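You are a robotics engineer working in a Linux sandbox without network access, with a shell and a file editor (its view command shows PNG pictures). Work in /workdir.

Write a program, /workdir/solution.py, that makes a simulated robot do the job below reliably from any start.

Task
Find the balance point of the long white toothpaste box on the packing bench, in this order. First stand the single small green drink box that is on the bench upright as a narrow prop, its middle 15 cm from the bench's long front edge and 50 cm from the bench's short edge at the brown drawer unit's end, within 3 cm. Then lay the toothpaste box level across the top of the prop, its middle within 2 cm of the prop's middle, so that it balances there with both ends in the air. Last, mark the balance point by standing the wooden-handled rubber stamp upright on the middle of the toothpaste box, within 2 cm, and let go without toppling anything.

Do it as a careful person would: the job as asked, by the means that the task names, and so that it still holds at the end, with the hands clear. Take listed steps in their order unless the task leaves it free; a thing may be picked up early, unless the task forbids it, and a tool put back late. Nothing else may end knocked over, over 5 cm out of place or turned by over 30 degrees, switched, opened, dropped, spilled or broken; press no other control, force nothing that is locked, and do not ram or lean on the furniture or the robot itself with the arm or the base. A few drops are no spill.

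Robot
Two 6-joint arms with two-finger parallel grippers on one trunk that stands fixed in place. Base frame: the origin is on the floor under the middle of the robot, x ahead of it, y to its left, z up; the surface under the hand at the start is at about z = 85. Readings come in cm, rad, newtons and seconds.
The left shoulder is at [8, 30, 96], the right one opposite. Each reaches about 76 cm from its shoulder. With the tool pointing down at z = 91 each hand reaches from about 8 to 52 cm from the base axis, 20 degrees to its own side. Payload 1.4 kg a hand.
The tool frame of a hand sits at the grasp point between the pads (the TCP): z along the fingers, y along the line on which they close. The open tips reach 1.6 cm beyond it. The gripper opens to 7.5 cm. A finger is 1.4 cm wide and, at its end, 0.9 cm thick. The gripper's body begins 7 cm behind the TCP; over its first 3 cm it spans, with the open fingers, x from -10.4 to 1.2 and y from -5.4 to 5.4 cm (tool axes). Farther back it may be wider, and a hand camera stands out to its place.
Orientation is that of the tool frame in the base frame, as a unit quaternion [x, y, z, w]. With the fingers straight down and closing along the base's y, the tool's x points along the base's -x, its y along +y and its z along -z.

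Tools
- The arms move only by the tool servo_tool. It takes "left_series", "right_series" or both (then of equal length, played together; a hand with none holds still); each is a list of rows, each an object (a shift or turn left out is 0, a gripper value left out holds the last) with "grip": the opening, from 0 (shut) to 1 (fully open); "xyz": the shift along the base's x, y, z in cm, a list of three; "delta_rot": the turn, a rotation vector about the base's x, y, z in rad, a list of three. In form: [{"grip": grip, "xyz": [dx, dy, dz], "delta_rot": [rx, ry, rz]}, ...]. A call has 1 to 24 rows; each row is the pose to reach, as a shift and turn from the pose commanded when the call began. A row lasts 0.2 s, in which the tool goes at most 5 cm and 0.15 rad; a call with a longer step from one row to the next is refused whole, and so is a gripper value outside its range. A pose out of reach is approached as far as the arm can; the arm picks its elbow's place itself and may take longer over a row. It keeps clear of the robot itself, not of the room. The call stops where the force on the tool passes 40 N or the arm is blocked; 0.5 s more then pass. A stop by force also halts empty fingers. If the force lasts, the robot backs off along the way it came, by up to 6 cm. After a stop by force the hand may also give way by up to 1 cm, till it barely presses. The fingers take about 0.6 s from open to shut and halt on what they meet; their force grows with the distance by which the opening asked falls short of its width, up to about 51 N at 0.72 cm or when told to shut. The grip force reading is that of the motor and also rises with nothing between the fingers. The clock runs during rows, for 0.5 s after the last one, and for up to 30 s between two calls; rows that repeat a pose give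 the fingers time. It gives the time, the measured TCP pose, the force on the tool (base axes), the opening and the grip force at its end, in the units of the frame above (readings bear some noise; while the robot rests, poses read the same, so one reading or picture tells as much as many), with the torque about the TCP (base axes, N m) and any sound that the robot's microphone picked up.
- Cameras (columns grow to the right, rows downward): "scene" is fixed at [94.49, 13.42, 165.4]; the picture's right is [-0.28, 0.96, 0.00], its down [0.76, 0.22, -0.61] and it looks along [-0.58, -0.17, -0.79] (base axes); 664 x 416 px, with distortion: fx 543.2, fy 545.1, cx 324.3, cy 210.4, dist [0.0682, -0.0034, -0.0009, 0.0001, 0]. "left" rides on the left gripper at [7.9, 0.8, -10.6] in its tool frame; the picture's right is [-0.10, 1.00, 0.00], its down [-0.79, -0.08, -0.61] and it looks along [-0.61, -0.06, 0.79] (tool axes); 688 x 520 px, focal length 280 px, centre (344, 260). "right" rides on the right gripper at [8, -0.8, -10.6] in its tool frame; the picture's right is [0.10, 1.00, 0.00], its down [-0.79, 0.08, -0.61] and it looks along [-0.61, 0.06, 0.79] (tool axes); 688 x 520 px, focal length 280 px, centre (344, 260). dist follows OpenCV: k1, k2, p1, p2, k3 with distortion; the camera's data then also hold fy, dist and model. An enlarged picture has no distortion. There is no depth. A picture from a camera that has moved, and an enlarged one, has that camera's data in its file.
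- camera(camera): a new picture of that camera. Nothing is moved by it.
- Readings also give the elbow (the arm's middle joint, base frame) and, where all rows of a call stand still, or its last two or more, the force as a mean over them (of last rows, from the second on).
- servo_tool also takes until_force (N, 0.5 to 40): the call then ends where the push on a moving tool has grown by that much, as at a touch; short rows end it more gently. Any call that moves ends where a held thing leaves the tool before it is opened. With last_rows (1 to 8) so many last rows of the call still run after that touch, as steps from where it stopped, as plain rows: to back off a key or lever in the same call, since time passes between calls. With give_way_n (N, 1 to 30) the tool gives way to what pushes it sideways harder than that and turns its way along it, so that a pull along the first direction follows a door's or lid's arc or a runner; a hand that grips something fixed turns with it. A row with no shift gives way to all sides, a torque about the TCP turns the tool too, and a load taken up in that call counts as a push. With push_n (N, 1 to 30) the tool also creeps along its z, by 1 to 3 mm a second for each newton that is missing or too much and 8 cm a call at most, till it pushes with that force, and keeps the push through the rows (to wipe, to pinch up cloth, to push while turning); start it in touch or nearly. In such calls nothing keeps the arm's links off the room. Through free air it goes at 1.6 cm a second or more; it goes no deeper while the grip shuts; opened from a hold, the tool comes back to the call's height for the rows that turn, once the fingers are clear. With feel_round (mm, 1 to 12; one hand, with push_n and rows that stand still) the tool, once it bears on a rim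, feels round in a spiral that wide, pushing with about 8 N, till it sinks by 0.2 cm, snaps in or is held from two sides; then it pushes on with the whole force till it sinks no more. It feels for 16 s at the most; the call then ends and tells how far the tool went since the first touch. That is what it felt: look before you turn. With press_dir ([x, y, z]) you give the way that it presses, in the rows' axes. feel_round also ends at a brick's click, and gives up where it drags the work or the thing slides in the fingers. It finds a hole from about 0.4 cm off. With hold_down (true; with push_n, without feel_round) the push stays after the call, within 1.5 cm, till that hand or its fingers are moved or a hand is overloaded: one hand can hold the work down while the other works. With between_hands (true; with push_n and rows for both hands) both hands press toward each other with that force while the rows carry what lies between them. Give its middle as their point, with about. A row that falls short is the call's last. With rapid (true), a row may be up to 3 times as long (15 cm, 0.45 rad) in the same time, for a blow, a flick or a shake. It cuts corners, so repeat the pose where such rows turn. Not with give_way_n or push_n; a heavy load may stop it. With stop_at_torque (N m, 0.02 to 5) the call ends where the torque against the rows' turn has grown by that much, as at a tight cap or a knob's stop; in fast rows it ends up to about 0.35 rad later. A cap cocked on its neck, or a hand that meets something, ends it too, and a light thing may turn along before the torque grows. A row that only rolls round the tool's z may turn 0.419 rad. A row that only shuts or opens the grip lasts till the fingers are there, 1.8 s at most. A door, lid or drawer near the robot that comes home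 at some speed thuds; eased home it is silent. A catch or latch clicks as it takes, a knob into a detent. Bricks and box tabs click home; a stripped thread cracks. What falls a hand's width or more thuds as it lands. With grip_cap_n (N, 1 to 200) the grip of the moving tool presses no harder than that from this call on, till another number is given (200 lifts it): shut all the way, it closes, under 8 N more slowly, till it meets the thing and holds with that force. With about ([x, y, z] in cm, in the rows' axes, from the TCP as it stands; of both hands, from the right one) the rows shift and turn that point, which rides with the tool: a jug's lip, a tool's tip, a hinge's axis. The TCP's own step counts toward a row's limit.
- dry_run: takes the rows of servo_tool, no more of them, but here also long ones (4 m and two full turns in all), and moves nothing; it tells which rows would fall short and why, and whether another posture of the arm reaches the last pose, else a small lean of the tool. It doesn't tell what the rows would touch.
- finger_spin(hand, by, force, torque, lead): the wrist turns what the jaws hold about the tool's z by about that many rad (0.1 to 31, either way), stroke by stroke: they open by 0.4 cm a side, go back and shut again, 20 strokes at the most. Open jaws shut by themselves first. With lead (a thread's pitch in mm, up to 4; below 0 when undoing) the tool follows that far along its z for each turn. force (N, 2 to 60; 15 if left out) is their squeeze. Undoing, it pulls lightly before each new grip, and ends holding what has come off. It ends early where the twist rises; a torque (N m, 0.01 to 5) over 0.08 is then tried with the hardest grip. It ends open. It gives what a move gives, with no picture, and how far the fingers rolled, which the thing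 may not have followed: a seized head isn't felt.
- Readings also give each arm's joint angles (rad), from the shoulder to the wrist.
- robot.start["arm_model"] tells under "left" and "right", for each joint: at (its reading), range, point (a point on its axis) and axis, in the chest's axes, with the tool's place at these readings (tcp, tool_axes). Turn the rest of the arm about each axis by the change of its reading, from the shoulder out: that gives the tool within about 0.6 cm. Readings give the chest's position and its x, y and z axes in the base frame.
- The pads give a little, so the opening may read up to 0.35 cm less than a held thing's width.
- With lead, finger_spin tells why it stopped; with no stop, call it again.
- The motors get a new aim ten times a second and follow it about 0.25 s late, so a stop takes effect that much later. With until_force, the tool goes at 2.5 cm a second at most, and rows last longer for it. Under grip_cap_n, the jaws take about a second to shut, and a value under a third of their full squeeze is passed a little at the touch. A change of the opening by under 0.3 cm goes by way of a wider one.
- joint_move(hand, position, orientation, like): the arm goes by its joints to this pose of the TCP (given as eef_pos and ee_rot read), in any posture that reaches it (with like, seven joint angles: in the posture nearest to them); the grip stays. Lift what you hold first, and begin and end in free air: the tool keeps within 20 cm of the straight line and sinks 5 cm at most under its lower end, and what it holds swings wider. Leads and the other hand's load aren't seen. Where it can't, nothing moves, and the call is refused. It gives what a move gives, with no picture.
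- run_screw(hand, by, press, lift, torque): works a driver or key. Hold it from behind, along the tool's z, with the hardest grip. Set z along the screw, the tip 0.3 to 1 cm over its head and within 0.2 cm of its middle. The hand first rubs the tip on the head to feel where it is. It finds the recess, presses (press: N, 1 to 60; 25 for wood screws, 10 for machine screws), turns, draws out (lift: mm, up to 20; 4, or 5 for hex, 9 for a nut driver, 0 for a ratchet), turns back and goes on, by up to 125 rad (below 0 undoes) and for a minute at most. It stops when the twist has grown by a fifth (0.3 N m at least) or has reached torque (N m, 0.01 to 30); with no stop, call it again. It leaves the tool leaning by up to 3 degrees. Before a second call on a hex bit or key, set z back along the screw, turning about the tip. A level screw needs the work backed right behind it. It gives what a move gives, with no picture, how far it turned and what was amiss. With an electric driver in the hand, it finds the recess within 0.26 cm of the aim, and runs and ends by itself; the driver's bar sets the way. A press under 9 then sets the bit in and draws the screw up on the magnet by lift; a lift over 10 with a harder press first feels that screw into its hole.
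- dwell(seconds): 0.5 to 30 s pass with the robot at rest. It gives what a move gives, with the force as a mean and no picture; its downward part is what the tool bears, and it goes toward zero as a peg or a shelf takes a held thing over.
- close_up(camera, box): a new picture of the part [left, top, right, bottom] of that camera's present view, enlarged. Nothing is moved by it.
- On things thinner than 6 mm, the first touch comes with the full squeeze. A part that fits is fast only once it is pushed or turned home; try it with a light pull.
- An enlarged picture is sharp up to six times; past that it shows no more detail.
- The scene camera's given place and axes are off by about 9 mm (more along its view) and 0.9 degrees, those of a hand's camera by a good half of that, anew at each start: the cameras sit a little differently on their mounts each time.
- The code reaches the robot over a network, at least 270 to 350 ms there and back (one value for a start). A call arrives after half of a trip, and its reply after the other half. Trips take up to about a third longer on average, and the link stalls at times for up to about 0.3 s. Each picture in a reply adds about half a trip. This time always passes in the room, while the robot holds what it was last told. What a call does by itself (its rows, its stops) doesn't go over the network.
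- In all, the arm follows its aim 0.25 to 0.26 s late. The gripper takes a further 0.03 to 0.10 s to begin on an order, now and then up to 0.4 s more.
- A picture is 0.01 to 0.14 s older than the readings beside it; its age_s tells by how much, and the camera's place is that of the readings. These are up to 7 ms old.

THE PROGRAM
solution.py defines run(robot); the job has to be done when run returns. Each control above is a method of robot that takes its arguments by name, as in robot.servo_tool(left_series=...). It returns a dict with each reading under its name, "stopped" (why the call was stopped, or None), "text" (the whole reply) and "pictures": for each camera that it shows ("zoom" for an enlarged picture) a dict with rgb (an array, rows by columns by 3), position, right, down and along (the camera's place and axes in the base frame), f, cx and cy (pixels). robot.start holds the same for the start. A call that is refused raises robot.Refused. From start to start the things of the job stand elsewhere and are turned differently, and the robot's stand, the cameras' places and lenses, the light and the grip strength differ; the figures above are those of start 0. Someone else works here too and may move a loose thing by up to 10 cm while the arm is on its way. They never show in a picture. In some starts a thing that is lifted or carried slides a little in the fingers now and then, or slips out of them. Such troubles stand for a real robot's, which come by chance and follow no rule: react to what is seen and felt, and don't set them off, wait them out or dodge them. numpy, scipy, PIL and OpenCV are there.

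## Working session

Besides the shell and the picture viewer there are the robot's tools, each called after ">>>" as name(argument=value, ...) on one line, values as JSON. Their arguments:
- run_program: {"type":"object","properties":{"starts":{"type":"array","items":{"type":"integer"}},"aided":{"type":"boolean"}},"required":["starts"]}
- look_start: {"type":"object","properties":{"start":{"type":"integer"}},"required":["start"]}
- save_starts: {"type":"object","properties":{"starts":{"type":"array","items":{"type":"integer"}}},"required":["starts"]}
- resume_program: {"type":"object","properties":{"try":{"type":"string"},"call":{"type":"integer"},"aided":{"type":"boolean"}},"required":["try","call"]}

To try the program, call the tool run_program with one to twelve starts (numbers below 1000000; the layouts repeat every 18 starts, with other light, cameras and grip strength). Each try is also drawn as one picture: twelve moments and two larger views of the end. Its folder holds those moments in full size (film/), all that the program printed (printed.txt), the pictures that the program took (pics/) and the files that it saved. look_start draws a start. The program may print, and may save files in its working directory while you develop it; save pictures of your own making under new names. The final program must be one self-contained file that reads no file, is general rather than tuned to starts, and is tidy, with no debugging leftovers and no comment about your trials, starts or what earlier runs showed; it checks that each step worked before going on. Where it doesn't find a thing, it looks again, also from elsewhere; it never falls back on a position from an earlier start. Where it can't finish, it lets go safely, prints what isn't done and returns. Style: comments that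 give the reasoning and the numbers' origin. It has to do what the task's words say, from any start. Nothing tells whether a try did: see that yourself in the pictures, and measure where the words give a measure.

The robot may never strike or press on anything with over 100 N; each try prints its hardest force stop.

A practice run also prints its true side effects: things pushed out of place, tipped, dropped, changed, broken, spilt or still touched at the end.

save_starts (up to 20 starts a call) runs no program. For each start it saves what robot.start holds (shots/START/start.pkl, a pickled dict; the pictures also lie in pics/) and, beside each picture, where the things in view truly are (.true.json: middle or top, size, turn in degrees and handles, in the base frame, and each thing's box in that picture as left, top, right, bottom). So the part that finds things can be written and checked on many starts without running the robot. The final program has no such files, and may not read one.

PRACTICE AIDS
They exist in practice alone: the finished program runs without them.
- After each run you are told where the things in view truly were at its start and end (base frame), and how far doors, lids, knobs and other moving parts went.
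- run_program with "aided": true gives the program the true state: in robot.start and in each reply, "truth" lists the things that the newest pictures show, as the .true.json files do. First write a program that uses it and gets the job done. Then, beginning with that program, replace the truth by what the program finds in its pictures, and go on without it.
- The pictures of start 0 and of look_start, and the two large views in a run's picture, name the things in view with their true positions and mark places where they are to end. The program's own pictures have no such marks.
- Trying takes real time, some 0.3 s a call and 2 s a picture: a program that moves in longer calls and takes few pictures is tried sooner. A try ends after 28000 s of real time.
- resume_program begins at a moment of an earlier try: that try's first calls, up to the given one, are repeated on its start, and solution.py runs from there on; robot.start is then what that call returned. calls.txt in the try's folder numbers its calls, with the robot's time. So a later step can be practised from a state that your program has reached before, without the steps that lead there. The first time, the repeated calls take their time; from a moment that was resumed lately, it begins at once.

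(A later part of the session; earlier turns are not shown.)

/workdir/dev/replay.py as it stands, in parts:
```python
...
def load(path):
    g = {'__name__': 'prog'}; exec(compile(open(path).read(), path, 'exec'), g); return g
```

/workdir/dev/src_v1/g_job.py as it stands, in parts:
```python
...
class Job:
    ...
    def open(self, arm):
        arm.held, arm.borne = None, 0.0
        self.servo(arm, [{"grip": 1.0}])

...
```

```bash
cd /workdir; cat src/g_job.py; cat dev/tail.py; cat dev/build.sh
```

```text
# ---------------------------------------------------------------------------------------- the job

class Job:
    ROUNDS = 14     # three steps, and room for repeating or undoing each of them a few times
    # Poses of the left hand (the right one's are their mirror images) as (TCP, heading, tilt). At home a hand is out of
    # the other's way and sees the prop's place from the side; the rest are for finding what is hidden from there.
    HOME = ((38, 34, 113), -38, 53)
    LOOKOUTS = [((42, 24, 110), -25, 35), ((36, 30, 108), 0, 30), ((34, 14, 108), -10, 30)]
    END_LOOKOUTS = [((40, 30, 107), 20, 25), ((44, 38, 106), 35, 25), ((36, 42, 108), 15, 25), ((42, 46, 107), 45, 30)]

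    def __init__(self, robot):
        self.robot, self.world = robot, World(robot)
        self.arms = list(self.world.arms.values())
        # The cameras guide the hand to about 3 mm; the close planner is for when the usual room cannot be had.
        self.planner, self.close_planner = Planner(self.world, 1.2), Planner(self.world, 0.5)
        world = self.world
        # Each step with what is accepted of it: the task's 3, 2 and 2 cm, less the estimate's doubt.
        self.steps = [(world.drink, Goal(spot=world.prop_place), 1.9), (world.paste, Goal(world.drink), 1.1),
                      (world.stamp, Goal(world.paste), 1.2)]
        self.unfitted, self.uncalibrated = list(self.arms), list(self.arms)

    # ---- moving

    def servo(self, arm, rows, **options):
        reply = self.robot.servo_tool(**{arm.hand + "_series": rows}, **options)
        stopped = reply["stopped"]
        if stopped:     # the command falls back to where the arm is; time for the fingers to shut if they are empty
            reply, arm.borne = self.robot.dwell(seconds=1.5), 0.0
        for each in self.arms:
            each.read(reply)
        if arm.held and arm.opening < 1:    # the thinnest part of any of the things is 1.4 cm
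            thing, arm.held, arm.borne = arm.held, None, 0.0
            thing.node = None
            raise Setback(f"the {thing.kind.name} slipped out of the fingers")
        if stopped:
            raise Setback(f"the {arm.hand} arm was stopped: {stopped}")

    def move(self, arm, goal, pace=2.5, weight=None):
        """Go by the difference from the readings to the goal's joints, in a straight line, at most `pace` cm a row.

        As only differences are commanded, what the command already allows for sag and friction is kept.
        """
        weight = arm.borne if weight is None else weight
        start, end = arm.joints + arm.droop(arm.joints, arm.borne), goal + arm.droop(goal, weight)
        arm.borne = weight
        line = [arm.chain(joints)[0] for joints in np.linspace(start, end, 9)]
        length = 8 * max(off_by(a, b, 30) for a, b in zip(line, line[1:]))
        # Easing in and out makes the fastest row 1.5 times the mean; a turn of 0.15 rad counts as 4.5 cm.
        shares = np.linspace(0, 1, int(1.5 * length / pace) + 2)
        poses = [arm.chain(start + share * share * (3 - 2 * share) * (end - start))[0] for share in shares]
        for first in range(0, len(poses) - 1, 24):
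            origin = poses[first]
            self.servo(arm, [{"xyz": (T[:3, 3] - origin[:3, 3]).tolist(),
                              "delta_rot": rotvec(T[:3, :3] @ origin[:3, :3].T).tolist()} for T in poses[first + 1:first + 25]])

    def joints_for(self, arm, T):
        joints = arm.solve(T, arm.joints, 0.04)
        if joints is None:
            raise Setback(f"a pose is out of the {arm.hand} arm's reach")
        return joints

    def reach(self, arm, T, within=0.8, pace=1.5, weight=None):
        """A straight move, repeated while the joints' friction leaves it more than `within` cm short."""
        goal, push = self.joints_for(arm, T), 0
        for repeat in range(4):
            self.move(arm, goal, pace, weight)
            miss, push = off_by(arm.pose(), T, 12), push + goal - arm.joints
            if miss < within:
                return
            if repeat and miss > 1.5:   # friction alone holds the tool back by about 1 cm
                self.move(arm, arm.joints - push)
                raise Setback(f"the {arm.hand} hand met something")

    def travel(self, arm, T):
        for joints in self.planner.route(arm, self.joints_for(arm, T)):
            self.reach(arm, arm.pose(joints), 1.2, 2.5 if arm.held else 3.5)

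    def visit(self, arm, post):
        (x, y, z), heading, tilt = post
        T = tool_pose((x, arm.side * y, z), arm.side * heading * DEG, tilt * DEG)
        if off_by(arm.pose(), T, 30) > 5:
            self.travel(arm, T)

    def go_home(self):
        for arm in sorted(self.arms, key=lambda arm: arm.side * arm.pose()[1, 3]):
            self.visit(arm, self.HOME)

    def release(self, arm):
        """Open the hand and draw it back along its fingers; where there is no room for that, straight up."""
        arm.held, arm.borne = None, 0.0
        self.servo(arm, [{"grip": 1.0}])
        ways = self.planner.backed(arm.pose()), nudge(arm.pose(), Planner.BACK * Z)
        self.reach(arm, max(ways, key=lambda T: min(self.planner.room_at(arm, T), 0.3)))

    # ---- looking

    def cameras(self, first=None):
        names = [arm.hand for arm in self.arms if arm not in self.uncalibrated] + ["scene"]
        return sorted(names, key=lambda name: first is None or name != first.hand)

    def views(self, points, first=None):
        return [self.world.look(name, points) for name in self.cameras(first)]

    def missing(self):
        return [thing for thing in self.world.stack if not thing.node]

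    def search(self, name):
        """Look for whatever is not known yet with one camera."""
        world = self.world
        view = world.look(name)
        if not world.front:
            world.find_front(view)
        for below, thing in zip([None] + world.stack, world.stack):
            if not thing.node and world.end and below in world.resting():
                world.find_on(thing, below, self.views(below.pose()[:3, 3] + grid((-9, 9), (-9, 9), (0, 12))))
            if not thing.node:
                world.find(thing, view, name)
        world.find_goods(view, name)

    def ready_camera(self, arm):
        """Measure a hand camera's mount and pose if that is still to be done. Tells whether it can be relied on."""
        if arm in self.unfitted and self.world.fit_mount(arm, self.robot.camera(camera=arm.hand)["pictures"][arm.hand]):
            self.unfitted.remove(arm)
        if arm in self.uncalibrated and len(self.world.resting()) > 1 and self.world.calibrate(arm.hand):
            self.uncalibrated.remove(arm)
        return arm not in self.uncalibrated

    def survey(self):
        """With the hands at home, look for all that is unknown; then from ever other places, till nothing is."""
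        world = self.world
        for post, arm in itertools.product([self.HOME] + self.LOOKOUTS, self.arms):
            if world.front and not self.missing() and not self.uncalibrated:
                break
            self.visit(arm, post)
            if self.missing() or not world.front:
                self.search("scene")
            if self.ready_camera(arm):
                self.search(arm.hand)
            self.visit(arm, self.HOME)
        if not world.front or self.missing() or self.uncalibrated:
            raise Setback("not found: " + ", ".join([thing.kind.name for thing in self.missing()]
                                                    + ["the bench's front edge"] * (not world.front)
                                                    + ["landmarks for a hand's camera"] * bool(self.uncalibrated)))
        left = world.arms["left"]
        for post in self.END_LOOKOUTS:
            if not world.end:
                self.visit(left, post)
                view = world.look("left")
                world.confirm(world.resting(), [view])
                world.find_end(view)
        self.visit(left, self.HOME)
        if not world.end:
            raise Setback("not found: the bench's short edge")

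    def check(self, thing, views):
        """Is a resting thing still about where it was? If not, its place and that of all on top of it are forgotten."""
        world = self.world
        if thing.node and not (world.confirm([thing], views) or world.relocate(thing, views, thing.pose(), 2.8)):
            thing.node = None
        for above in world.stack:
            if above.support and not above.support.node:
                above.node, above.support = None, None
        return bool(thing.node)

    def review(self):
        """See from where the hands are now whether all is where it is thought to be, and search for what is not."""
        world = self.world
        things = world.resting()
        if things:
            views = self.views(np.vstack([thing.corners() for thing in things if thing in world.stack] or [things[0].corners()]))
            seen = world.confirm(things, views)
            for thing in world.stack:
                if thing in world.resting() and thing not in seen:
                    self.check(thing, self.views(thing.corners()))
        for name in self.cameras()[::-1]:
            if self.missing():
                self.search(name)

    def watch(self, arm, goal):
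        """Measure the held thing, and in the same pictures what it is to be put on."""
        world, thing = self.world, arm.held
        points = apply(arm.pose() @ arm.grasp, thing.kind.skin)
        views = self.views(np.vstack([points, goal.support.corners() if goal.support else goal.point()]), arm)
        if goal.support and not self.check(goal.support, views):
            raise Setback(f"what the {thing.kind.name} is to be put on is not where it was")
        world.confirm([other for other in world.resting() if other is not goal.support], views)
        # On the bench it can be set down by feel.
        if not world.relocate_held(arm, views) and goal.support:
            raise Setback(f"the {thing.kind.name} is not seen in the fingers")

    # ---- taking and placing

    def aim(self, plan, planned):
        """Look at the thing again, as it may be moved at any time, and give the tool's pose for taking it."""
        thing = plan.thing
        if not self.world.relocate(thing, self.views(thing.corners(), plan.arm), thing.pose()):
            thing.node = None
        if not thing.node or off_by(thing.pose(), planned, 6) > 2.5:
            raise Setback(f"the {thing.kind.name} is not where it was")
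        return thing.pose() @ inverse(plan.grasp)

    def approach(self, plan, planned):
        """Bring the open hand before the thing, with a look from above all things first."""
        arm, backed = plan.arm, self.planner.backed
        tool = planned @ inverse(plan.grasp)
        high = backed(tool)
        high[2, 3] = max(high[2, 3] + 3, BENCH_Z + 17)
        if self.planner.room_at(arm, high) > Planner.FAR:
            self.travel(arm, high)
            tool = self.aim(plan, planned)
        self.travel(arm, backed(tool))
        for _ in range(2):
            tool = self.aim(plan, planned)
            if off_by(arm.pose(), backed(tool), 12) < 0.6:
                break
            self.reach(arm, backed(tool), 0.4)
        return tool

    def pick(self, plan):
        arm, thing, planned = plan.arm, plan.thing, plan.thing.pose()
        tool = self.approach(plan, planned)
        try:
            self.reach(arm, nudge(tool, 0.7 * Z), 0.4)
            for _ in range(3):
                tool = self.aim(plan, planned)
                # Off the line between the pads, one finger would push it before the other closes.
                miss = (inverse(arm.pose()) @ tool)[:3, 3]
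                if abs(miss[1]) < 0.3 and np.linalg.norm(miss) < 0.55:
                    break
                self.reach(arm, tool, 0.25)
            self.servo(arm, [{"grip": 0.0}], grip_cap_n=thing.kind.squeeze)
            if not -1.2 < arm.opening - plan.width < 0.6:
                raise Setback(f"the fingers did not close on the {thing.kind.name}")
        except Setback:
            self.release(arm)
            raise
        arm.held, arm.seat, arm.grasp = thing, plan.grasp, inverse(arm.pose()) @ thing.pose()
        thing.support = None
        self.reach(arm, nudge(arm.pose(), Planner.LIFT * Z), weight=thing.kind.weight)

    def line_up(self, arm, goal, turn, height):
        """Bring the held thing squarely over its goal, as the cameras see it."""
        kind = arm.held.kind
        for _ in range(4):
            T, aim = arm.pose() @ arm.grasp, goal.pose(kind, turn, height)
            if aside(T, aim) < 0.35 and abs(T[2, 3] - aim[2, 3]) < 0.5 and lean(T @ inverse(aim)) < 2 * DEG:
                return
            self.reach(arm, aim @ inverse(arm.grasp), 0.25)
            self.watch(arm, goal)
        if not self.squarely_over(arm, goal, turn):
            raise Setback(f"the {kind.name} would not line up with its place")

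    def squarely_over(self, arm, goal, turn):
        """Would the held thing stay if let go here? The drink box, the least steady, falls when it leans by 18 degrees."""
        T, aim = arm.pose() @ arm.grasp, goal.pose(arm.held.kind, turn)
        return aside(T, aim) < (0.9 if goal.support else 1.5) and lean(T @ inverse(aim)) < 7 * DEG

    def lower(self, arm, goal, turn):
        """Sink in small steps till the hand stalls. The force reading cannot tell a touch; the soft arm's lag can."""
        kind, pressed = arm.held.kind, 0.0
        while True:
            aim, before = goal.pose(kind, turn) @ inverse(arm.grasp), arm.pose()[2, 3]
            gap = before - aim[2, 3]
            # The arm gives 1 to 2 N a cm, so this is a push of about 1 N; away from the goal, lag may be mere friction.
            if pressed > (0.45 if gap < 0.3 else 1.4):
                return
            if gap < -1.5:
                raise Setback(f"the {kind.name} met nothing to rest on")
            aim[2, 3] = before - 0.5
            self.move(arm, self.joints_for(arm, aim))
            pressed = max(0.0, pressed + arm.pose()[2, 3] - aim[2, 3])

    def place(self, arm, goal, turn):
        thing, last_gap = arm.held, np.inf
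        self.travel(arm, goal.pose(thing.kind, turn, Planner.LIFT) @ inverse(arm.grasp))
        self.watch(arm, goal)
        self.line_up(arm, goal, turn, 2.5)
        self.line_up(arm, goal, turn, 1.0)
        for _ in range(4):
            self.lower(arm, goal, turn)
            # Let the support take most of the weight, or the arm would spring up while the fingers open.
            self.move(arm, arm.joints, weight=0.3 * thing.kind.weight)
            self.watch(arm, goal)
            T = arm.pose() @ arm.grasp
            gap = T[2, 3] - goal.pose(thing.kind, turn)[2, 3]
            if not self.squarely_over(arm, goal, turn):
                self.reach(arm, nudge(arm.pose(), 1.5 * Z), weight=thing.kind.weight)
                self.watch(arm, goal)
                self.line_up(arm, goal, turn, 1.0)
                gap = np.inf
            elif gap < 0.3 or last_gap - 0.15 < gap < 1:    # it is seen to rest, or a second push gets it no lower
                thing.support = goal.support
                thing.put(T)
                return self.release(arm)
            last_gap = gap
        raise Setback(f"the {thing.kind.name} would not come to rest")

    def as_held(self, arm):
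        """Measure how the thing sits in the fingers, and give its pose and the one pick that is left to plan with."""
        self.world.relocate_held(arm, self.views(apply(arm.pose() @ arm.grasp, arm.held.kind.skin), arm))
        return arm.pose() @ arm.grasp, [(0, arm, arm.grasp, 0)]

    def carry_out(self, plan):
        self.pick(plan)
        T, picks = self.as_held(plan.arm)
        plan = self.close_planner.best(plan.thing, T, plan.goal, picks) or plan
        self.place(plan.arm, plan.goal, plan.turn)

    def free_hand(self, arm):
        """Put down what the hand still holds after a setback, and leave the fingers open."""
        thing = arm.held
        if thing:
            points = apply(arm.pose() @ arm.grasp, thing.kind.skin)
            if distances(points, self.planner.obstacles(arm)).min() < 2:
                self.reach(arm, nudge(arm.pose(), 2.5 * Z), weight=thing.kind.weight)
            self.review()
            T, picks = self.as_held(arm)
            plan = self.close_planner.plan_aside(thing, picks, T=T)
            if not plan:
                raise Setback(f"no place to put the {thing.kind.name} down")
            self.place(arm, plan.goal, plan.turn)
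        elif arm.opening < OPEN - 0.3:
            self.release(arm)

    def set_down_here(self, arm):
        """The last resort: lower the held thing onto whatever is under it."""
        if arm.held:
            T = arm.pose() @ arm.grasp
            with suppress(Setback):
                self.lower(arm, Goal(spot=np.r_[T[:2, 3], BENCH_Z].copy), T[:3, :3])
            if arm.held:
                arm.held.node = None
            self.release(arm)

    # ---- the whole

    def undone(self):
        """The steps from the first that does not hold."""
        for k, (thing, goal, tolerance) in enumerate(self.steps):
            if not (self.world.end and thing in self.world.resting() and thing.support is goal.support):
                return self.steps[k:]
            # What already bears a load is not undone for a difference that may be the estimate's own.
            tolerance += 0.5 * any(other.support is thing for other in self.world.stack)
            T = thing.pose()
            if np.linalg.norm((T[:3, 3] - goal.point())[:2]) > tolerance or (thing.kind is not PASTE and lean(T) > 10 * DEG):
                return self.steps[k:]
        return []

    def round(self):
        """Look, and take one step. Tells whether all holds with the hands at home."""
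        for arm in self.arms:
            self.free_hand(arm)
        self.review()
        self.go_home()
        if not self.undone():
            self.review()
        self.survey()
        if not self.undone():
            return True
        thing, goal, _ = self.undone()[0]
        plan = self.planner.plan(thing, goal) or self.close_planner.plan(thing, goal)
        if not plan:
            raise Setback(f"no way found to move the {thing.kind.name}")
        self.carry_out(plan)
        return False

    def attempt(self, step, *arguments):
        try:
            return step(*arguments)
        except (Setback, self.robot.Refused) as setback:
            print("Setback:", setback)
            return False

    def rise(self, arm):
        """The hands begin among the things, which are not known yet: straight up first."""
        self.move(arm, self.joints_for(arm, nudge(arm.pose(), 9 * Z)))

    def do(self):
        self.unfitted = [arm for arm in self.arms if not self.world.fit_mount(arm, self.robot.start["pictures"][arm.hand])]
        for arm in self.arms:
            self.attempt(self.rise, arm)
        self.attempt(self.go_home)
        if any(self.attempt(self.round) for _ in range(self.ROUNDS)):
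            return
        for arm in self.arms:
            self.attempt(self.free_hand, arm)
            self.attempt(self.set_down_here, arm)
        self.attempt(self.review)
        self.attempt(self.go_home)


def run(robot):
    job = Job(robot)
    job.do()
    undone = [thing.kind.name for thing, _, _ in job.undone()]
    print("Not done: the placing of the " + ", the ".join(undone) if undone else "Done: prop, toothpaste box and stamp stand.")


# ======================= development harness (not part of the final program)
import pickle, time as _time, traceback, os, sys
np.set_printoptions(precision=2, suppress=True, linewidth=200)
_KEY = {'drink box': 'barley', 'toothpaste box': 'tooth', 'stamp': 'rubber', 'pink box': 'pink'}
def _pack(r):
    r = dict(r); r['pictures'] = {k: dict(p, rgb=None) for k, p in (r.get('pictures') or {}).items()}
    return r
class Logged:
    def __init__(s, robot):
        s.r, s.start, s.Refused, s.n, s.truth, s.t = robot, robot.start, robot.Refused, 0, {}, 0
        s.f = open('log.pkl', 'wb') if type(robot).__name__ != 'Replay' else None
        s.note('start', {}, robot.start)
    def note(s, name, kw, r):
        if s.f: pickle.dump((name, kw, _pack(r)), s.f); s.f.flush()
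        s.t = r.get('time', s.t) or s.t
        for t in r.get('truth') or []:
            s.truth[t['name']] = t
    def __getattr__(s, name):
        def call(**kw):
            if s.n > 520: raise RuntimeError('call cap')
            r = getattr(s.r, name)(**kw); s.n += 1; s.note(name, kw, r)
            if name == 'servo_tool' and ('short' in r['text'] or 'sound' in r['text'].lower()): _p('   TEXT', [l for l in r['text'].split('\n') if 'short' in l or 'sound' in l.lower()])
            return r
        return call
_L = None; _OUT = None
def _p(*a):
    print('[%3d %3.0fs]' % (_L.n, _L.t), *a, file=_OUT, flush=True)
def _d(T): return '(%.1f %.1f %.1f y%.0f l%.1f)' % (*T[:3, 3], np.degrees(np.arctan2(T[1, 0], T[0, 0])), lean(T) / DEG)
def _tr(thing):
    for n, t in _L.truth.items():
        if n.startswith(_KEY[thing.kind.name]) and thing.kind is not PINK and 'centre' in t:
            return ' true %s y%s t%s err %s' % (t['centre'], t.get('yaw'), t.get('tilt'), thing.pose()[:3, 3] - t['centre'])
    return ''
def _wrap(cls, name, after=None, before=None):
    old = getattr(cls, name)
    def new(self, *a, **k):
        if before: before(self, *a, **k)
        r = old(self, *a, **k)
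        if after: after(self, r, *a, **k)
        return r
    setattr(cls, name, new)
_VIEWS = []
def _on_view(w, v, name, pic):
    _VIEWS.append([_L.n, name, v.rgb, v.centre, []])
def _on_add(w, r, pairs):
    for s, node in pairs:
        if s not in w.sightings: _p('    DROPPED', getattr(getattr(s.lens.camera, 'arm', None), 'hand', 'scene'), getattr(s.kind, 'name', 'edge'), '%.2f/%.2f' % (s.score, s.share)); s.score = -s.score
        for e in _VIEWS[-8:]:
            if e[3] is s.lens.centre:
                e[4].append((s.lens.pixels(apply(inverse(s.lens.camera.pose()) @ node.pose(), s.points)), s.score, s.share))
    _flush(8)
def _flush(keep):
    while len(_VIEWS) > keep:
        n, name, rgb, _, ss = _VIEWS.pop(0); im = rgb.copy()
        for uv, sc, sh in ss:
            for q in uv: cv2.circle(im, (int(round(q[0])), int(round(q[1]))), 1, (0, 255, 255), -1)
            q = np.clip(uv.min(0), (0, 30), (600, 500)); cv2.putText(im, '%.2f/%.2f' % (sc, sh), (int(q[0]), int(q[1]) - 3), 0, .6, (255, 255, 0), 2)
        cv2.putText(im, '%d %s' % (n, name), (3, 20), 0, .7, (255, 80, 80), 2)
        os.makedirs('ov', exist_ok=True); cv2.imwrite('ov/%03d.jpg' % n, im[..., ::-1])
def _ss(w, node): return ' '.join('%s%.2f' % (getattr(getattr(s.lens.camera, 'arm', None), 'hand', 's')[0], s.score) for s in w.sightings if s.node is node)
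_wrap(World, 'view_of', _on_view); _wrap(World, 'add', _on_add)
_wrap(World, 'relocate', lambda w, r, t, *a, **k: _p('  relocate', t.kind.name, (_d(t.pose()) + ' ' + _ss(w, t.node) + _tr(t)) if r else 'FAILED'))
_wrap(World, 'relocate_held', lambda w, r, a, *x: _p('  held', (_d(a.held.pose()) + ' ' + _ss(w, a.held.node) + ' grasp %s' % a.grasp[:3, 3] + _tr(a.held)) if r else 'FAILED'))
_wrap(World, 'calibrate', lambda w, r, n: _p('  calibrate', n, r, w.arms[n].offsets.x / DEG, w.scene.x[:3], w.scene.x[3:] / DEG))
_wrap(World, 'fit_mount', lambda w, r, a, p: r or _p('  MOUNT FAILED', a.hand))
_wrap(World, 'find_end', lambda w, r, v: _p('  end', [round(float(s.node.pose()[1, 3]), 1) for s in w.end_guesses], w.end and w.prop_place()))
_wrap(World, 'find_front', lambda w, r, v: _p('  front', w.front and _d(w.front.pose())))
_wrap(Job, 'review', lambda j, r: _p('review', *[('\n        %s %s n%d%s' % (t.kind.name, _d(t.pose()), len(_ss(j.world, t.node).split()), _tr(t))) if t.node else '\n        %s MISSING' % t.kind.name for t in j.world.stack], j.world.end and j.world.prop_place()))
_wrap(Job, 'pick', lambda j, r, p: _p('picked width %.2f' % p.arm.opening), lambda j, p: _p('PLAN', p.thing.kind.name, p.arm.hand, 'cost %.1f' % p.cost, 'tilt %.0f' % (180 - lean(p.thing.pose() @ inverse(p.grasp)) / DEG), 'to', p.goal.point()))
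_wrap(Job, 'lower', lambda j, r, a, g, t: _p('  lowered gap %.2f' % ((a.pose() @ a.grasp)[2, 3] - g.pose(a.held.kind, t)[2, 3])))
_wrap(Job, 'line_up', lambda j, r, a, g, t, h: _p('  lined up', h, (a.pose() @ a.grasp)[:3, 3] - g.pose(a.held.kind, t)[:3, 3]))
_wrap(Job, 'reach', lambda j, r, a, T, *x, **k: _p('    reach', a.hand, _d(T), 'miss', a.pose()[:3, 3] - T[:3, 3], '%.1f deg' % (apart(a.pose(), T)[1] / DEG)))
_old_es = emblem_shows; _ES = []
def emblem_shows(*a):
    r = _old_es(*a); _ES.append(round(float(r), 2)); return r
_wrap(World, 'relocate', lambda w, r, *a, **k: (_ES and _p('     emblem', _ES), _ES.clear()))
_old_init = Setback.__init__
Setback.__init__ = lambda s, *a: (_old_init(s, *a), _p('SETBACK', *a))[0]
_run = run
def run(robot):
    global _L, _OUT
    _OUT = open('trace.txt', 'w'); _L = Logged(robot); t0 = _time.process_time()
    try: _run(_L)
    except Exception as e: type(e).__name__ == 'End' or _p(traceback.format_exc()[-900:]); raise
    finally: _flush(0); print('calls', _L.n, 'cpu %.0f' % (_time.process_time() - t0))
#!/bin/bash
# build.sh clean | dev [tailfile]
cd /workdir
cat src/[a-z]_*.py > dev/main.py
if [ "$1" = clean ]; then cp dev/main.py solution.py; elif [ "$1" = dev ]; then cat dev/main.py ${2:-dev/tail.py} > solution.py; fi
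```

```bash
cd /workdir; ls runs | tail -8; R=$(ls -d runs/013_*17* 2>/dev/null); echo $R; ls $R; grep -n "PLAN\|SETBACK\|picked\|emblem" $R/trace.txt | cut -c1-170 | head -50
```

```text
012_start6
012_start7
012_start8
012_start9
013_start10
013_start14
013_start17
013_start9
runs/013_start17
calls.txt
film
film.png
log.pkl
ov
pics
printed.txt
solution.py
trace.txt
6:[  7  15s]      emblem [0.11, -0.11, 0.0]
22:[ 19  57s] PLAN drink box right cost 2.8 tilt 55 to [49.88 -1.45 85.  ]
32:[ 40  90s] picked width 5.00
51:[ 70 137s] PLAN toothpaste box left cost 8.1 tilt 35 to [49.1  25.92 85.  ]
54:[ 75 174s]      emblem [0.39, -0.39, 0.0]
55:[ 75 174s] SETBACK the toothpaste box is not where it was
61:[ 80 193s] PLAN toothpaste box left cost 13.0 tilt 30 to [50.13 -1.56 97.51]
64:[ 85 210s]      emblem [0.0, 0.0, 0.0]
67:[ 89 215s]      emblem [0.0, 0.0, 0.0]
70:[ 93 221s]      emblem [0.0, 0.0, 0.0]
72:[ 95 230s] picked width 4.10
104:[162 349s]      emblem [0.0, 0.0, 0.0]
105:[162 349s] SETBACK no way found to move the toothpaste box
117:[171 349s] SETBACK no way found to move the toothpaste box
123:[174 349s] SETBACK no way found to move the toothpaste box
128:[177 349s] SETBACK no way found to move the toothpaste box
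133:[180 349s] SETBACK no way found to move the toothpaste box
138:[183 349s] SETBACK no way found to move the toothpaste box
143:[186 349s] SETBACK no way found to move the toothpaste box
148:[189 349s] SETBACK no way found to move the toothpaste box
153:[192 349s] SETBACK no way found to move the toothpaste box
158:[195 349s] SETBACK no way found to move the toothpaste box
163:[198 349s] SETBACK no way found to move the toothpaste box
```

```bash
cd /workdir; cat dev/ov.py dev/replay.py dev/r1.py dev/truthlog.py dev/t_plan.py dev/util.py | cut -c1-220
```

```text
import sys,glob,cv2,numpy as np
# ov.py RUN cols scale n...
d=glob.glob('/workdir/runs/%s*'%sys.argv[1])[0]; cols=int(sys.argv[2]); sc=float(sys.argv[3])
ims=[cv2.imread('%s/ov/%03d.jpg'%(d,int(n))) for n in sys.argv[4:]]; ims=[i for i in ims if i is not None]
h,w=520,688; S=np.zeros((h*((len(ims)+cols-1)//cols),w*cols,3),np.uint8)
for k,i in enumerate(ims): S[k//cols*h:k//cols*h+i.shape[0],k%cols*w:k%cols*w+i.shape[1]]=i
cv2.imwrite('/workdir/view/ov.png',cv2.resize(S,None,fx=sc,fy=sc,interpolation=cv2.INTER_AREA))
"""Serve a logged try to a program again. Pictures are looked up by stop and camera; servo calls advance."""
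import pickle, glob, os, re
import numpy as np, cv2
class End(Exception): pass
class Replay:
    class Refused(Exception): pass
    def __init__(s, run, upto=10**9):
        s.dir = glob.glob('/workdir/runs/' + run)[0]; s.upto = upto
        f = open(s.dir + '/log.pkl', 'rb'); s.log = []
        while len(s.log) <= upto:
            try: s.log.append(pickle.load(f))
            except EOFError: break
        files = sorted((p for p in glob.glob(s.dir + '/pics/*.png') if not os.path.basename(p).startswith('000_')), key=lambda p: int(os.path.basename(p).split('_')[0]))
        s.files = dict(zip([n for n, e in enumerate(s.log) if n and e[2]['pictures']], files))
        s.start = s.log[0][2]
        for k, p in s.start['pictures'].items(): p['rgb'] = cv2.imread('%s/pics/000_%s.png' % (s.dir, k))[..., ::-1].copy()
        s.n = 0
    def reply(s, n):
        r = dict(s.log[n][2]); r['pictures'] = {k: dict(p, rgb=cv2.imread(s.files[n])[..., ::-1].copy()) for k, p in r['pictures'].items()}
        return r
    def servo_tool(s, **kw):
        s.n += 1
        while s.n < len(s.log) and s.log[s.n][0] != 'servo_tool': s.n += 1
        if s.n >= len(s.log): raise End
        return s.reply(s.n)
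    def picture(s, name, camera):
        a = s.n
        while s.log[a][0] not in ('servo_tool', 'start'): a -= 1
        b = s.n + 1
        while b < len(s.log) and s.log[b][0] != 'servo_tool': b += 1
        if s.n + 1 >= len(s.log): raise End
        order = list(range(s.n + 1, b)) + list(range(s.n, a, -1))
        c = [n for n in order if s.log[n][1].get('camera') == camera]
        c = [n for n in c if s.log[n][0] == name] or c
        if not c: raise End
        s.n = max(s.n, c[0]); r = s.reply(c[0]); p = list(r['pictures'].values())[0]
        r['pictures'] = {'zoom' if name == 'close_up' else camera: p}
        return r
    def camera(s, camera): return s.picture('camera', camera)
    def close_up(s, camera, box): return s.picture('close_up', camera)
def load(path):
    g = {'__name__': 'prog'}; exec(compile(open(path).read(), path, 'exec'), g); return g
import sys, os; sys.path.insert(0, '/workdir/dev')
from replay import *
os.makedirs('/tmp/rp', exist_ok=True); os.chdir('/tmp/rp')
R = Replay(sys.argv[1], int(sys.argv[2])); g = load(sys.argv[3] if len(sys.argv) > 3 else R.dir + '/solution.py')
jobs = []; old = g['Job'].__init__
def init(s, r): jobs.append(s); old(s, r)
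g['Job'].__init__ = init
try: g['run'](R)
except End: pass
w = jobs[0].world; globals().update({k: g[k] for k in ('apply', 'inverse', 'DEG')})
for s in w.sightings:
    pts = apply(inverse(s.lens.camera.pose()) @ s.node.pose(), s.points)
    miss = np.sum((s.found - s.lens.pixels(pts)) * s.normals, 1) / s.noise
    print(getattr(getattr(s.lens.camera, 'arm', None), 'hand', 'scene'), getattr(s.kind, 'name', 'edge'), s.node.pose()[:2, 3].round(1), 'score %.2f share %.2f' % (s.score, s.share), 'inl %.2f' % (np.sum(s.weight * (abs(
print(w.scene.x[:3], w.scene.x[3:] / DEG, [a.offsets.x / DEG for a in w.arms.values()], w.end and w.prop_place())
import pickle, sys, glob
import numpy as np
run = glob.glob('/workdir/runs/' + sys.argv[1])[0]; key = sys.argv[2]; a, b = int(sys.argv[3]), int(sys.argv[4])
f = open(run + '/log.pkl', 'rb'); n = -1
while True:
    try: name, kw, r = pickle.load(f)
    except EOFError: break
    n += 1
    if a <= n <= b:
        t = [t for t in r.get('truth') or [] if t['name'].startswith(key)]
        print(n, name, kw.get('camera', ''), '%.1f' % (r.get('time') or 0), [(x.get('centre'), x.get('yaw'), x.get('tilt')) for x in t], r.get('left_eef_pos'), r.get('right_eef_pos'), r.get('stopped') or '')
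from util import *
for s in [int(a) for a in sys.argv[1:]]:
    st=pickle.load(open(f'shots/{s}/start.pkl','rb'))
    th=[t for c in ('scene','left','right') for t in json.load(open(f'shots/{s}/pics/000_{c}.true.json'))['things']]
    w=World(Fake(st)); P=Planner(w)
    fr,en=FE[s%18]; w.front=Node(pose(place=(fr,0,85)),np.ones(6)); w.end=Node(pose(place=(fr+15,en,85)),np.ones(6))
    for t in w.stack:
        tt=truth_of(th,t.kind)
        t.put(tpose(tt))
    for y,x in ((en-33,35.5),(en-49,37)):
        g=Thing(PINK); tt=truth_of(th,PINK,np.array([fr+x,y,90])); g.put(tpose(tt)); w.goods.append(g)
    home={}
    for a in w.arms.values(): a.joints=home[a]=a.solve(tool_pose((38,34*a.side,109),-38*DEG*a.side,47*DEG))
    goals=[Goal(spot=w.prop_place),Goal(w.drink),Goal(w.paste)]
    k=0
    for rounds in range(6):
        if k==3: break
        t0=time.time(); p=P.plan(w.stack[k],goals[k]); t1=time.time()
        if not p: print(s,w.stack[k].kind.name,'NO PLAN'); break
        a=p.arm; T0=p.thing.pose()@inverse(p.grasp); T1=p.goal.pose(p.thing.kind,p.turn)@inverse(p.grasp)
        d=lambda T:'(%.0f %.0f) h%4.0f t%3.0f'%(T[0,3],T[1,3],np.degrees(np.arctan2(-T[0,1],T[1,1])),np.degrees(np.arctan2(-T[2,0]*-1,-T[2,2]))*-1)
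        rs=[]
        try:
            rs.append(len(P.route(a,a.solve(P.backed(T0)))))
            a.joints=a.solve(nudge(T0,3.5*Z)); a.held=p.thing; a.grasp=p.grasp; a.opening=p.width
            rs.append(len(P.route(a,a.solve(nudge(T1,3.5*Z)))))
            a.held=None; a.opening=7.5; p.thing.support=p.goal.support; p.thing.put(p.goal.pose(p.thing.kind,p.turn)); a.joints=a.solve(P.backed(T1))
            rs.append(len(P.route(a,home[a])))
        except Setback as e: rs.append(str(e)); a.held=None; a.opening=7.5; p.thing.support=p.goal.support; p.thing.put(p.goal.pose(p.thing.kind,p.turn))
        a.joints=home[a]
        print('%2d %-6s %-5s %s c%.1f w%.1f %s -> %s %s %.1fs %.1fs'%(s,p.thing.kind.name[:6],a.hand,'' if p.goal is goals[k] else 'ASIDE',p.cost,p.width,d(T0),d(T1),rs,t1-t0,time.time()-t1),flush=True)
        k+= p.goal is goals[k]
import sys,pickle,json,time,glob
sys.path.insert(0,'/workdir/dev')
import main as M
from main import *
np.set_printoptions(precision=2,suppress=True,linewidth=220)
def tpose(t): return pose(rotation(t['yaw']*DEG*Z),t['centre'])
KEY={'drink box':'barley','toothpaste box':'tooth','stamp':'rubber','pink box':'pink'}
def truth_of(truth,kind,near=None):
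    c=[t for t in truth if t['name'].startswith(KEY[kind.name]) and 'centre' in t]
    if not c: return None
    return min(c,key=lambda t:np.linalg.norm(np.array(t['centre'])-near)) if near is not None else c[0]
def err(T,t):
    e=T[:3,3]-t['centre']; y=(np.degrees(np.arctan2(T[1,0],T[0,0]))-t['yaw']+90)%180-90 if 'yaw' in t else np.nan
    return np.r_[e,y,lean(T)/DEG]
def overlay(view,sights,scale=1,label=''):
    im=cv2.resize(view.rgb,None,fx=scale,fy=scale).copy()
    for s in sights:
        if not s.usable: continue
        P=apply(inverse(view.camera.pose())@s.node.pose(),s.points); uv=view.pixels(P)
        for p in uv: cv2.circle(im,tuple(int(round((v+.5)*scale-.5)) for v in p),1,(0,255,255) if s.good else (255,0,0),-1)
        p=uv.min(0)*scale; cv2.putText(im,'%.2f e%.2f c%.2f s%.2f'%(s.score,s.edge,s.colour,s.share),(int(p[0]),max(24,int(p[1])-3)),0,.4,(255,255,0))
    cv2.putText(im,label,(3,12),0,.45,(255,255,255))
    return im
def sheet(ims,cols,out,sc=1):
    h=max(i.shape[0] for i in ims);w=max(i.shape[1] for i in ims); S=np.zeros((h*((len(ims)+cols-1)//cols),w*cols,3),np.uint8)
    for k,i in enumerate(ims): S[k//cols*h:k//cols*h+i.shape[0],k%cols*w:k%cols*w+i.shape[1]]=i
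    cv2.imwrite(out,cv2.resize(S,None,fx=sc,fy=sc,interpolation=cv2.INTER_AREA)[...,::-1])
class Fake:
    def __init__(s,start): s.start=start
FE=[(35,49),(30,54),(35,49),(35,54),(35,49),(30,54),(30,54),(35,49),(30,59),(35,59),(30,59),(30,54),(35,49),(30,59),(30,59),(30,49),(30,59),(35,49)]
```

```bash
cd /workdir; sed -n 70,104p runs/013_start17/trace.txt | cut -c1-200; python dev/truthlog.py 013_start17 tooth 122 136 | cut -c1-200
```

```text
[ 93 221s]      emblem [0.0, 0.0, 0.0]
[ 95 230s]     reach left (57.9 18.7 90.5 y-131 l150.0) miss [0.02 0.11 0.17] 0.2 deg
[ 95 230s] picked width 4.10
[ 98 230s]   held (54.5 14.9 90.3 y50 l89.9) l0.85 r0.78 s0.70 grasp [ 4.64 -0.03 -2.75] true [54.8, 14.9, 90.6] y-130.0 t0 err [-0.34 -0.02 -0.31]
[100 243s]     reach left (57.9 19.0 97.0 y-139 l135.1) miss [-0.01  0.05 -0.1 ] 0.5 deg
[101 245s]     reach left (56.6 8.3 103.0 y-139 l135.1) miss [0.05 0.15 0.22] 0.6 deg
[103 251s]     reach left (55.4 -2.5 102.9 y-159 l90.2) miss [-0.12 -0.06 -0.02] 0.3 deg
[106 251s]     DROPPED right stamp 0.90/0.65
[106 251s]   held (49.6 -1.7 103.2 y-10 l0.4) l0.83 grasp [ 4.96 -0.03 -2.95] true [50.2, -1.5, 102.9] y170.0 t89 err [-0.61 -0.15  0.32]
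[109 261s]     reach left (55.7 -2.5 101.9 y-159 l89.8) miss [-0.07 -0.02 -0.15] 0.1 deg
[112 261s]     DROPPED right stamp 0.90/0.66
[112 261s]   held (49.2 -1.4 101.8 y-10 l0.0) l0.85 grasp [ 5.62 -0.04 -3.34] true [50.6, -1.5, 101.5] y170.0 t90 err [-1.35  0.14  0.26]
[114 271s]     reach left (56.5 -2.6 101.9 y-160 l89.9) miss [ 0.08  0.05 -0.03] 0.2 deg
[117 271s]     DROPPED right stamp 0.90/0.66
[117 271s]   held (50.0 -1.3 101.9 y-10 l0.1) l0.83 grasp [ 5.73 -0.03 -3.41] true [51.4, -1.5, 101.5] y170.0 t90 err [-1.37  0.17  0.35]
[117 271s]   lined up 2.5 [-0.05  0.09  2.47]
[118 279s]     reach left (56.6 -2.6 100.4 y-160 l89.9) miss [ 0.09 -0.02  0.06] 0.7 deg
[121 279s]     DROPPED right stamp 0.90/0.66
[121 279s]   held (50.0 -1.4 100.5 y-10 l0.6) l0.86 grasp [ 5.91 -0.03 -3.51] true [51.6, -1.6, 100.3] y170.0 t90 err [-1.63  0.21  0.22]
[121 279s]   lined up 1.0 [-0.11  0.02  1.14]
[125 290s]   lowered gap 0.27
[129 291s]     DROPPED right stamp 0.90/0.66
[129 291s]   held (50.0 -1.4 99.6 y-10 l0.5) l0.87 grasp [ 5.97 -0.03 -3.56] true [51.7, -1.6, 99.5] y170.0 t90 err [-1.69  0.2   0.11]
[132 304s]     reach left (54.5 3.9 99.8 y-160 l89.2) miss [-0.02  0.04  0.26] 0.7 deg
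[138 304s]   relocate toothpaste box FAILED
[143 304s]   relocate toothpaste box FAILED
[147 304s]   relocate pink box FAILED
[151 304s] review 
        drink box (50.1 -1.5 91.2 y119 l0.1) n17 true [49.8, -1.9, 91.3] yNone tNone err [ 0.31  0.42 -0.08] 
        toothpaste box MISSING 
        stamp (48.2 -12.4 88.9 y147 l0.3) n15 true [48.4, -12.5, 88.9] y148.0 t0 err [-0.18  0.12 -0.04] [49.81 -1.41 85.  ]
[152 349s]     reach left (38.0 34.0 113.0 y142 l127.0) miss [ 0.03 -0.05  0.74] 1.7 deg
[157 349s]   relocate toothpaste box FAILED
[162 349s]   relocate toothpaste box (57.0 -10.8 86.9 y110 l0.0) l0.71 true [55.3, -1.1, 93.8] y141.0 t119 err [ 1.71 -9.74 -6.9 ]
[162 349s]      emblem [0.0, 0.0, 0.0]
122 servo_tool  286.7 [([51.7, -1.6, 99.6], 170.0, 90)] [56.84, -3.25, 99.91] [38.35, -34.15, 113.13] 
123 servo_tool  287.8 [([51.7, -1.6, 99.5], 170.0, 90)] [56.83, -3.29, 99.89] [38.35, -34.15, 113.13] 
124 servo_tool  288.9 [([51.7, -1.6, 99.5], 170.0, 90)] [56.87, -3.23, 99.89] [38.35, -34.15, 113.13] 
125 servo_tool  290.0 [([51.7, -1.6, 99.5], 170.0, 90)] [56.83, -3.33, 99.74] [38.35, -34.15, 113.13] 
126 servo_tool  291.0 [([51.7, -1.6, 99.5], 170.0, 90)] [56.84, -3.33, 99.69] [38.35, -34.15, 113.13] 
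127 camera left 0.0 [([51.7, -1.6, 99.5], 170.0, 90)] None None 
128 close_up right 0.0 [([51.7, -1.6, 99.5], 170.0, 90)] None None 
129 close_up scene 0.0 [([51.7, -1.6, 99.5], 170.0, 90)] None None 
130 servo_tool  300.5 [([52.0, -1.5, 99.5], 170.0, 91)] [56.82, -3.3, 99.85] [38.35, -34.15, 113.14] 
131 servo_tool  303.0 [([55.5, 0.0, 93.2], 138.0, 133)] [54.79, 3.1, 96.94] [38.35, -34.15, 113.14] 
132 servo_tool  304.4 [([55.7, -0.9, 94.1], 143.0, 120)] [54.53, 3.35, 100.07] [38.35, -34.15, 113.14] 
133 camera left 0.0 [([55.7, -0.9, 94.1], 143.0, 120)] None None 
134 close_up right 0.0 [([55.7, -0.9, 94.1], 143.0, 120)] None None 
135 close_up scene 0.0 [([55.7, -0.9, 94.1], 143.0, 120)] None None 
136 camera left 0.0 [([55.7, -1.0, 94.0], 143.0, 120)] None None 
```

```bash
cd /workdir; python dev/ov.py 013_start17 3 0.7 126 127 128 129 132 133; ls runs/013_start17/ov | tr '\n' ' '
```

```text
005.jpg 006.jpg 007.jpg 008.jpg 009.jpg 010.jpg 011.jpg 012.jpg 013.jpg 014.jpg 016.jpg 018.jpg 021.jpg 022.jpg 023.jpg 025.jpg 026.jpg 027.jpg 030.jpg 031.jpg 032.jpg 035.jpg 036.jpg 037.jpg 041.jpg 042.jpg 043.jpg 047.jpg 048.jpg 049.jpg 051.jpg 052.jpg 053.jpg 055.jpg 056.jpg 057.jpg 062.jpg 063.jpg 064.jpg 067.jpg 068.jpg 069.jpg 073.jpg 074.jpg 075.jpg 076.jpg 077.jpg 078.jpg 083.jpg 084.jpg 085.jpg 087.jpg 088.jpg 089.jpg 091.jpg 092.jpg 093.jpg 096.jpg 097.jpg 098.jpg 104.jpg 105.jpg 106.jpg 110.jpg 111.jpg 112.jpg 115.jpg 116.jpg 117.jpg 119.jpg 120.jpg 121.jpg 127.jpg 128.jpg 129.jpg 133.jpg 134.jpg 135.jpg 136.jpg 137.jpg 138.jpg 139.jpg 140.jpg 141.jpg 142.jpg 143.jpg 144.jpg 145.jpg 146.jpg 147.jpg 148.jpg 149.jpg 150.jpg 151.jpg 153.jpg 154.jpg 155.jpg 156.jpg 157.jpg 158.jpg 159.jpg 160.jpg 161.jpg 162.jpg 163.jpg 164.jpg 165.jpg 166.jpg 167.jpg 168.jpg 169.jpg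 170.jpg 171.jpg 172.jpg 173.jpg 174.jpg 175.jpg 176.jpg 177.jpg 178.jpg 179.jpg 180.jpg 181.jpg 182.jpg 183.jpg 184.jpg 185.jpg 186.jpg 187.jpg 188.jpg 189.jpg 190.jpg 191.jpg 192.jpg 193.jpg 194.jpg 195.jpg 196.jpg 197.jpg 198.jpg 199.jpg 200.jpg 201.jpg [ WARN:0@0.026] global loadsave.cpp:275 findDecoder imread_('/workdir/runs/013_start17/ov/126.jpg'): can't open/read file: check file path/integrity
[ WARN:0@0.042] global loadsave.cpp:275 findDecoder imread_('/workdir/runs/013_start17/ov/132.jpg'): can't open/read file: check file path/integrity
```

View /workdir/view/ov.png

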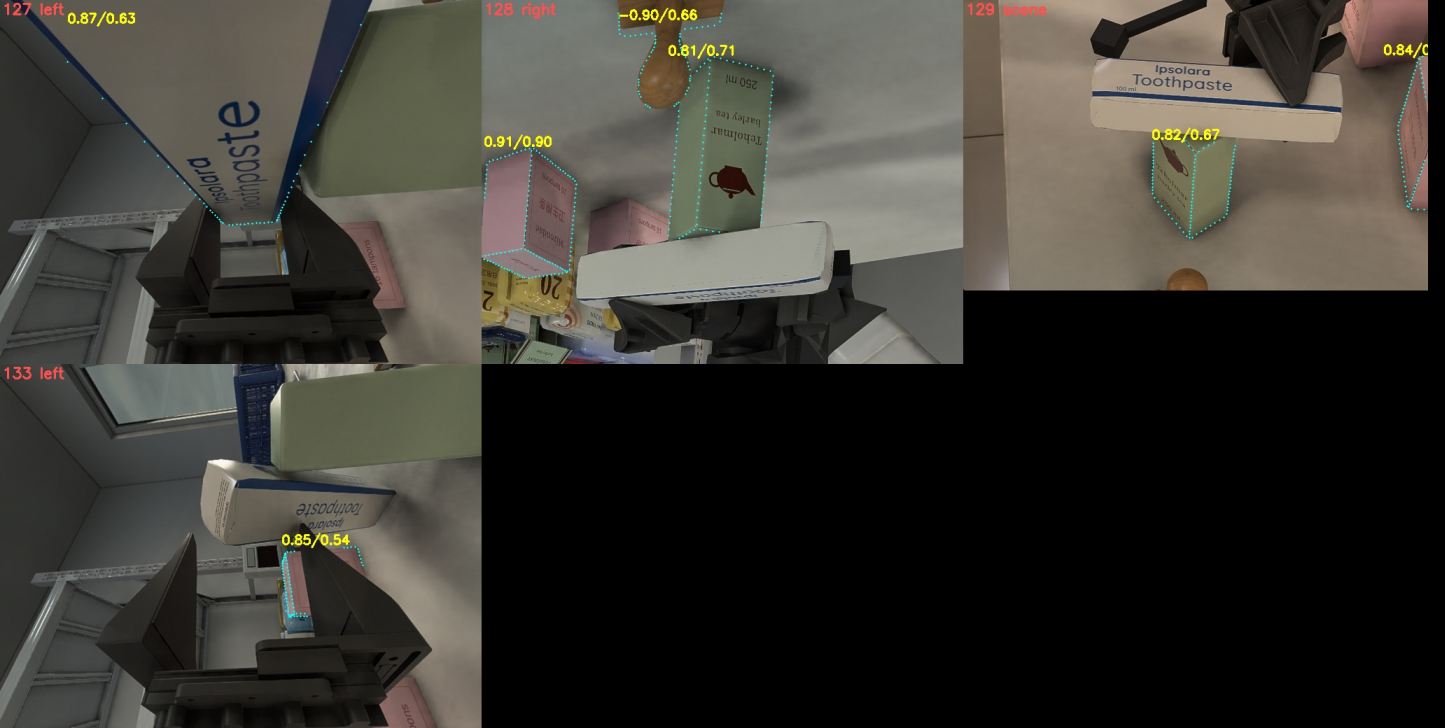

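```bash
cd /workdir; python dev/ov.py 013_start17 3 0.75 73 74 75 96 97 98 135 161 162
```

```text
(no output)
```

View /workdir/view/ov.png

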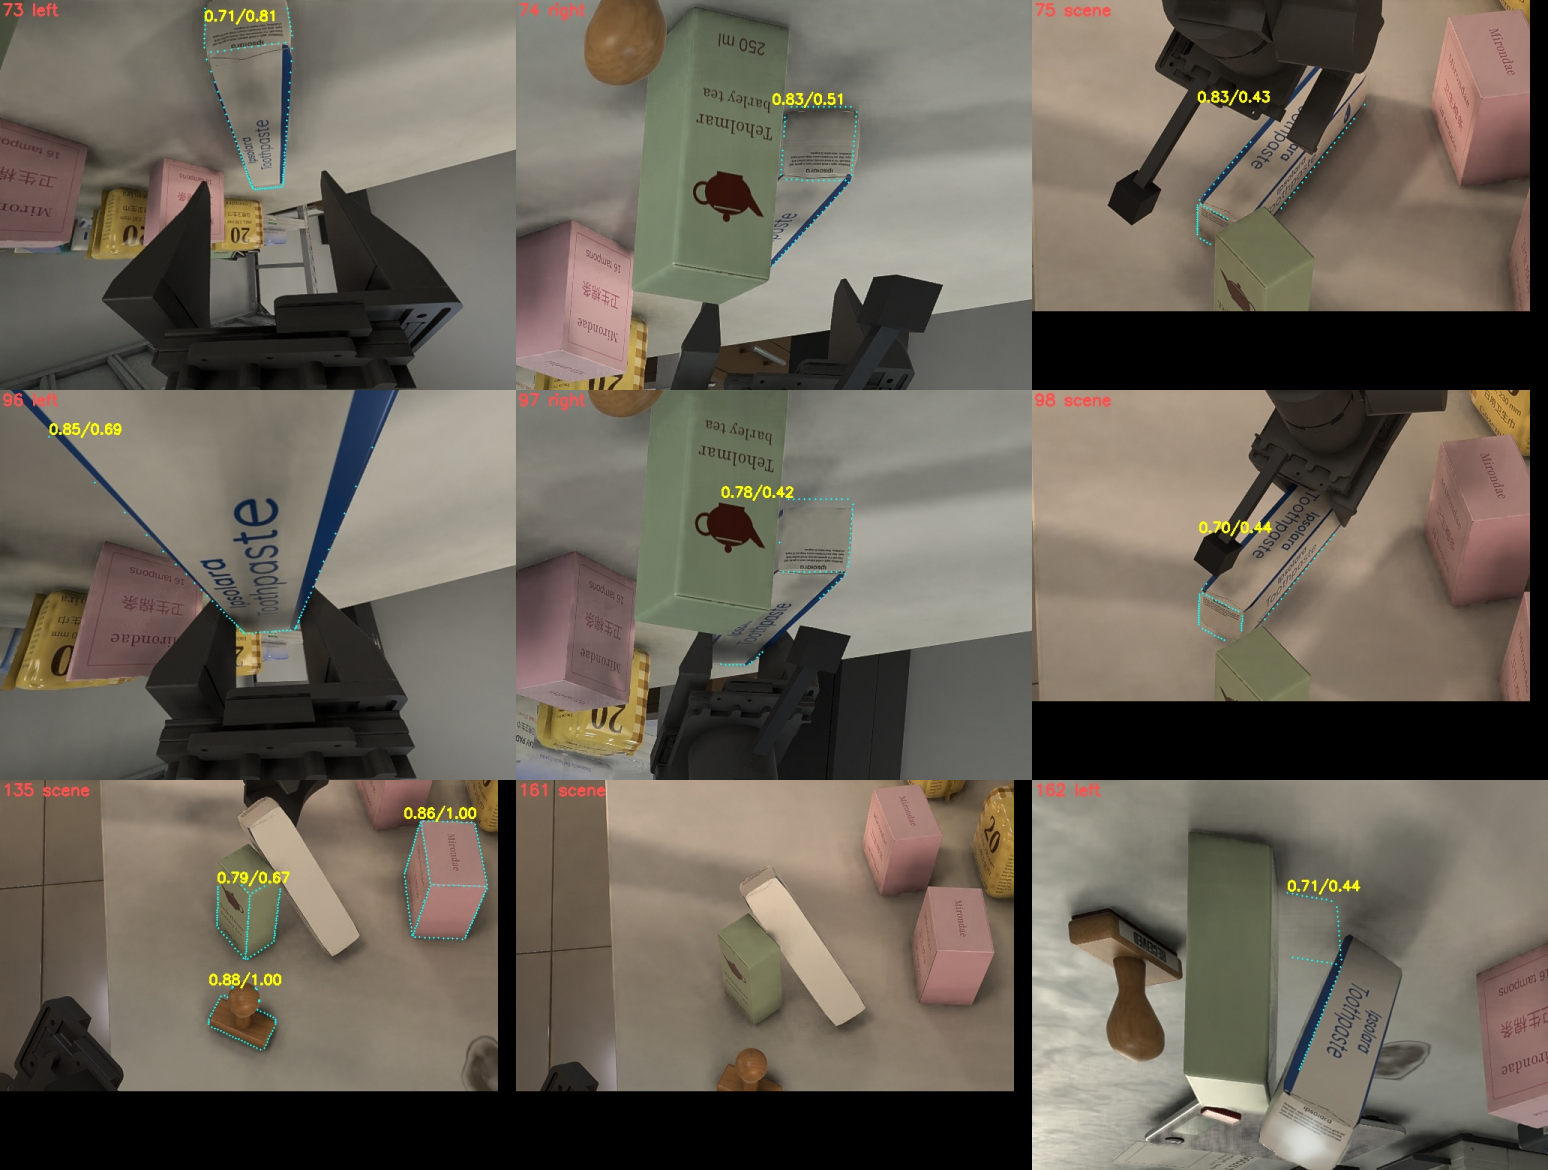

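```bash
cd /workdir; cat > dev/slips.py <<'E'
import pickle, sys, glob
import numpy as np
for run in sorted(glob.glob('/workdir/runs/' + sys.argv[1])):
    try: f = open(run + '/log.pkl', 'rb')
    except OSError: continue
    L = []
    while True:
        try: L.append(pickle.load(f))
        except Exception: break
    shut = None
    for n, (name, kw, r) in enumerate(L):
        if name == 'servo_tool' and 'grip_cap_n' in kw: shut = (n, r['time'], kw['grip_cap_n'])
        if r.get('stopped'):
            hand = 'left' if 'left_series' in kw else 'right'
            tr = {}
            for m in range(n, min(n + 8, len(L))):
                for t in L[m][2].get('truth') or []: tr[t['name'][:5]] = (t.get('centre'), t.get('tilt'))
            key = {12: 'barle', 35: 'tooth', 30: 'tooth', 25: 'rubbe'}.get(shut and shut[2], 'tooth')
            print(run.split('/')[-1], n, 'since grip %.1fs' % (r['time'] - shut[1]) if shut else '', shut and shut[2], r[hand + '_eef_pos'], r['stopped'][-40:], key, tr.get(key))
E
python dev/slips.py '0*' | cut -c1-200 | head -40
```

```text
Traceback (most recent call last):
  File "/workdir/dev/slips.py", line 11, in <module>
    for n, (name, kw, r) in enumerate(L):
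           ^^^^^^^^^^^^^
ValueError: too many values to unpack (expected 3)
```

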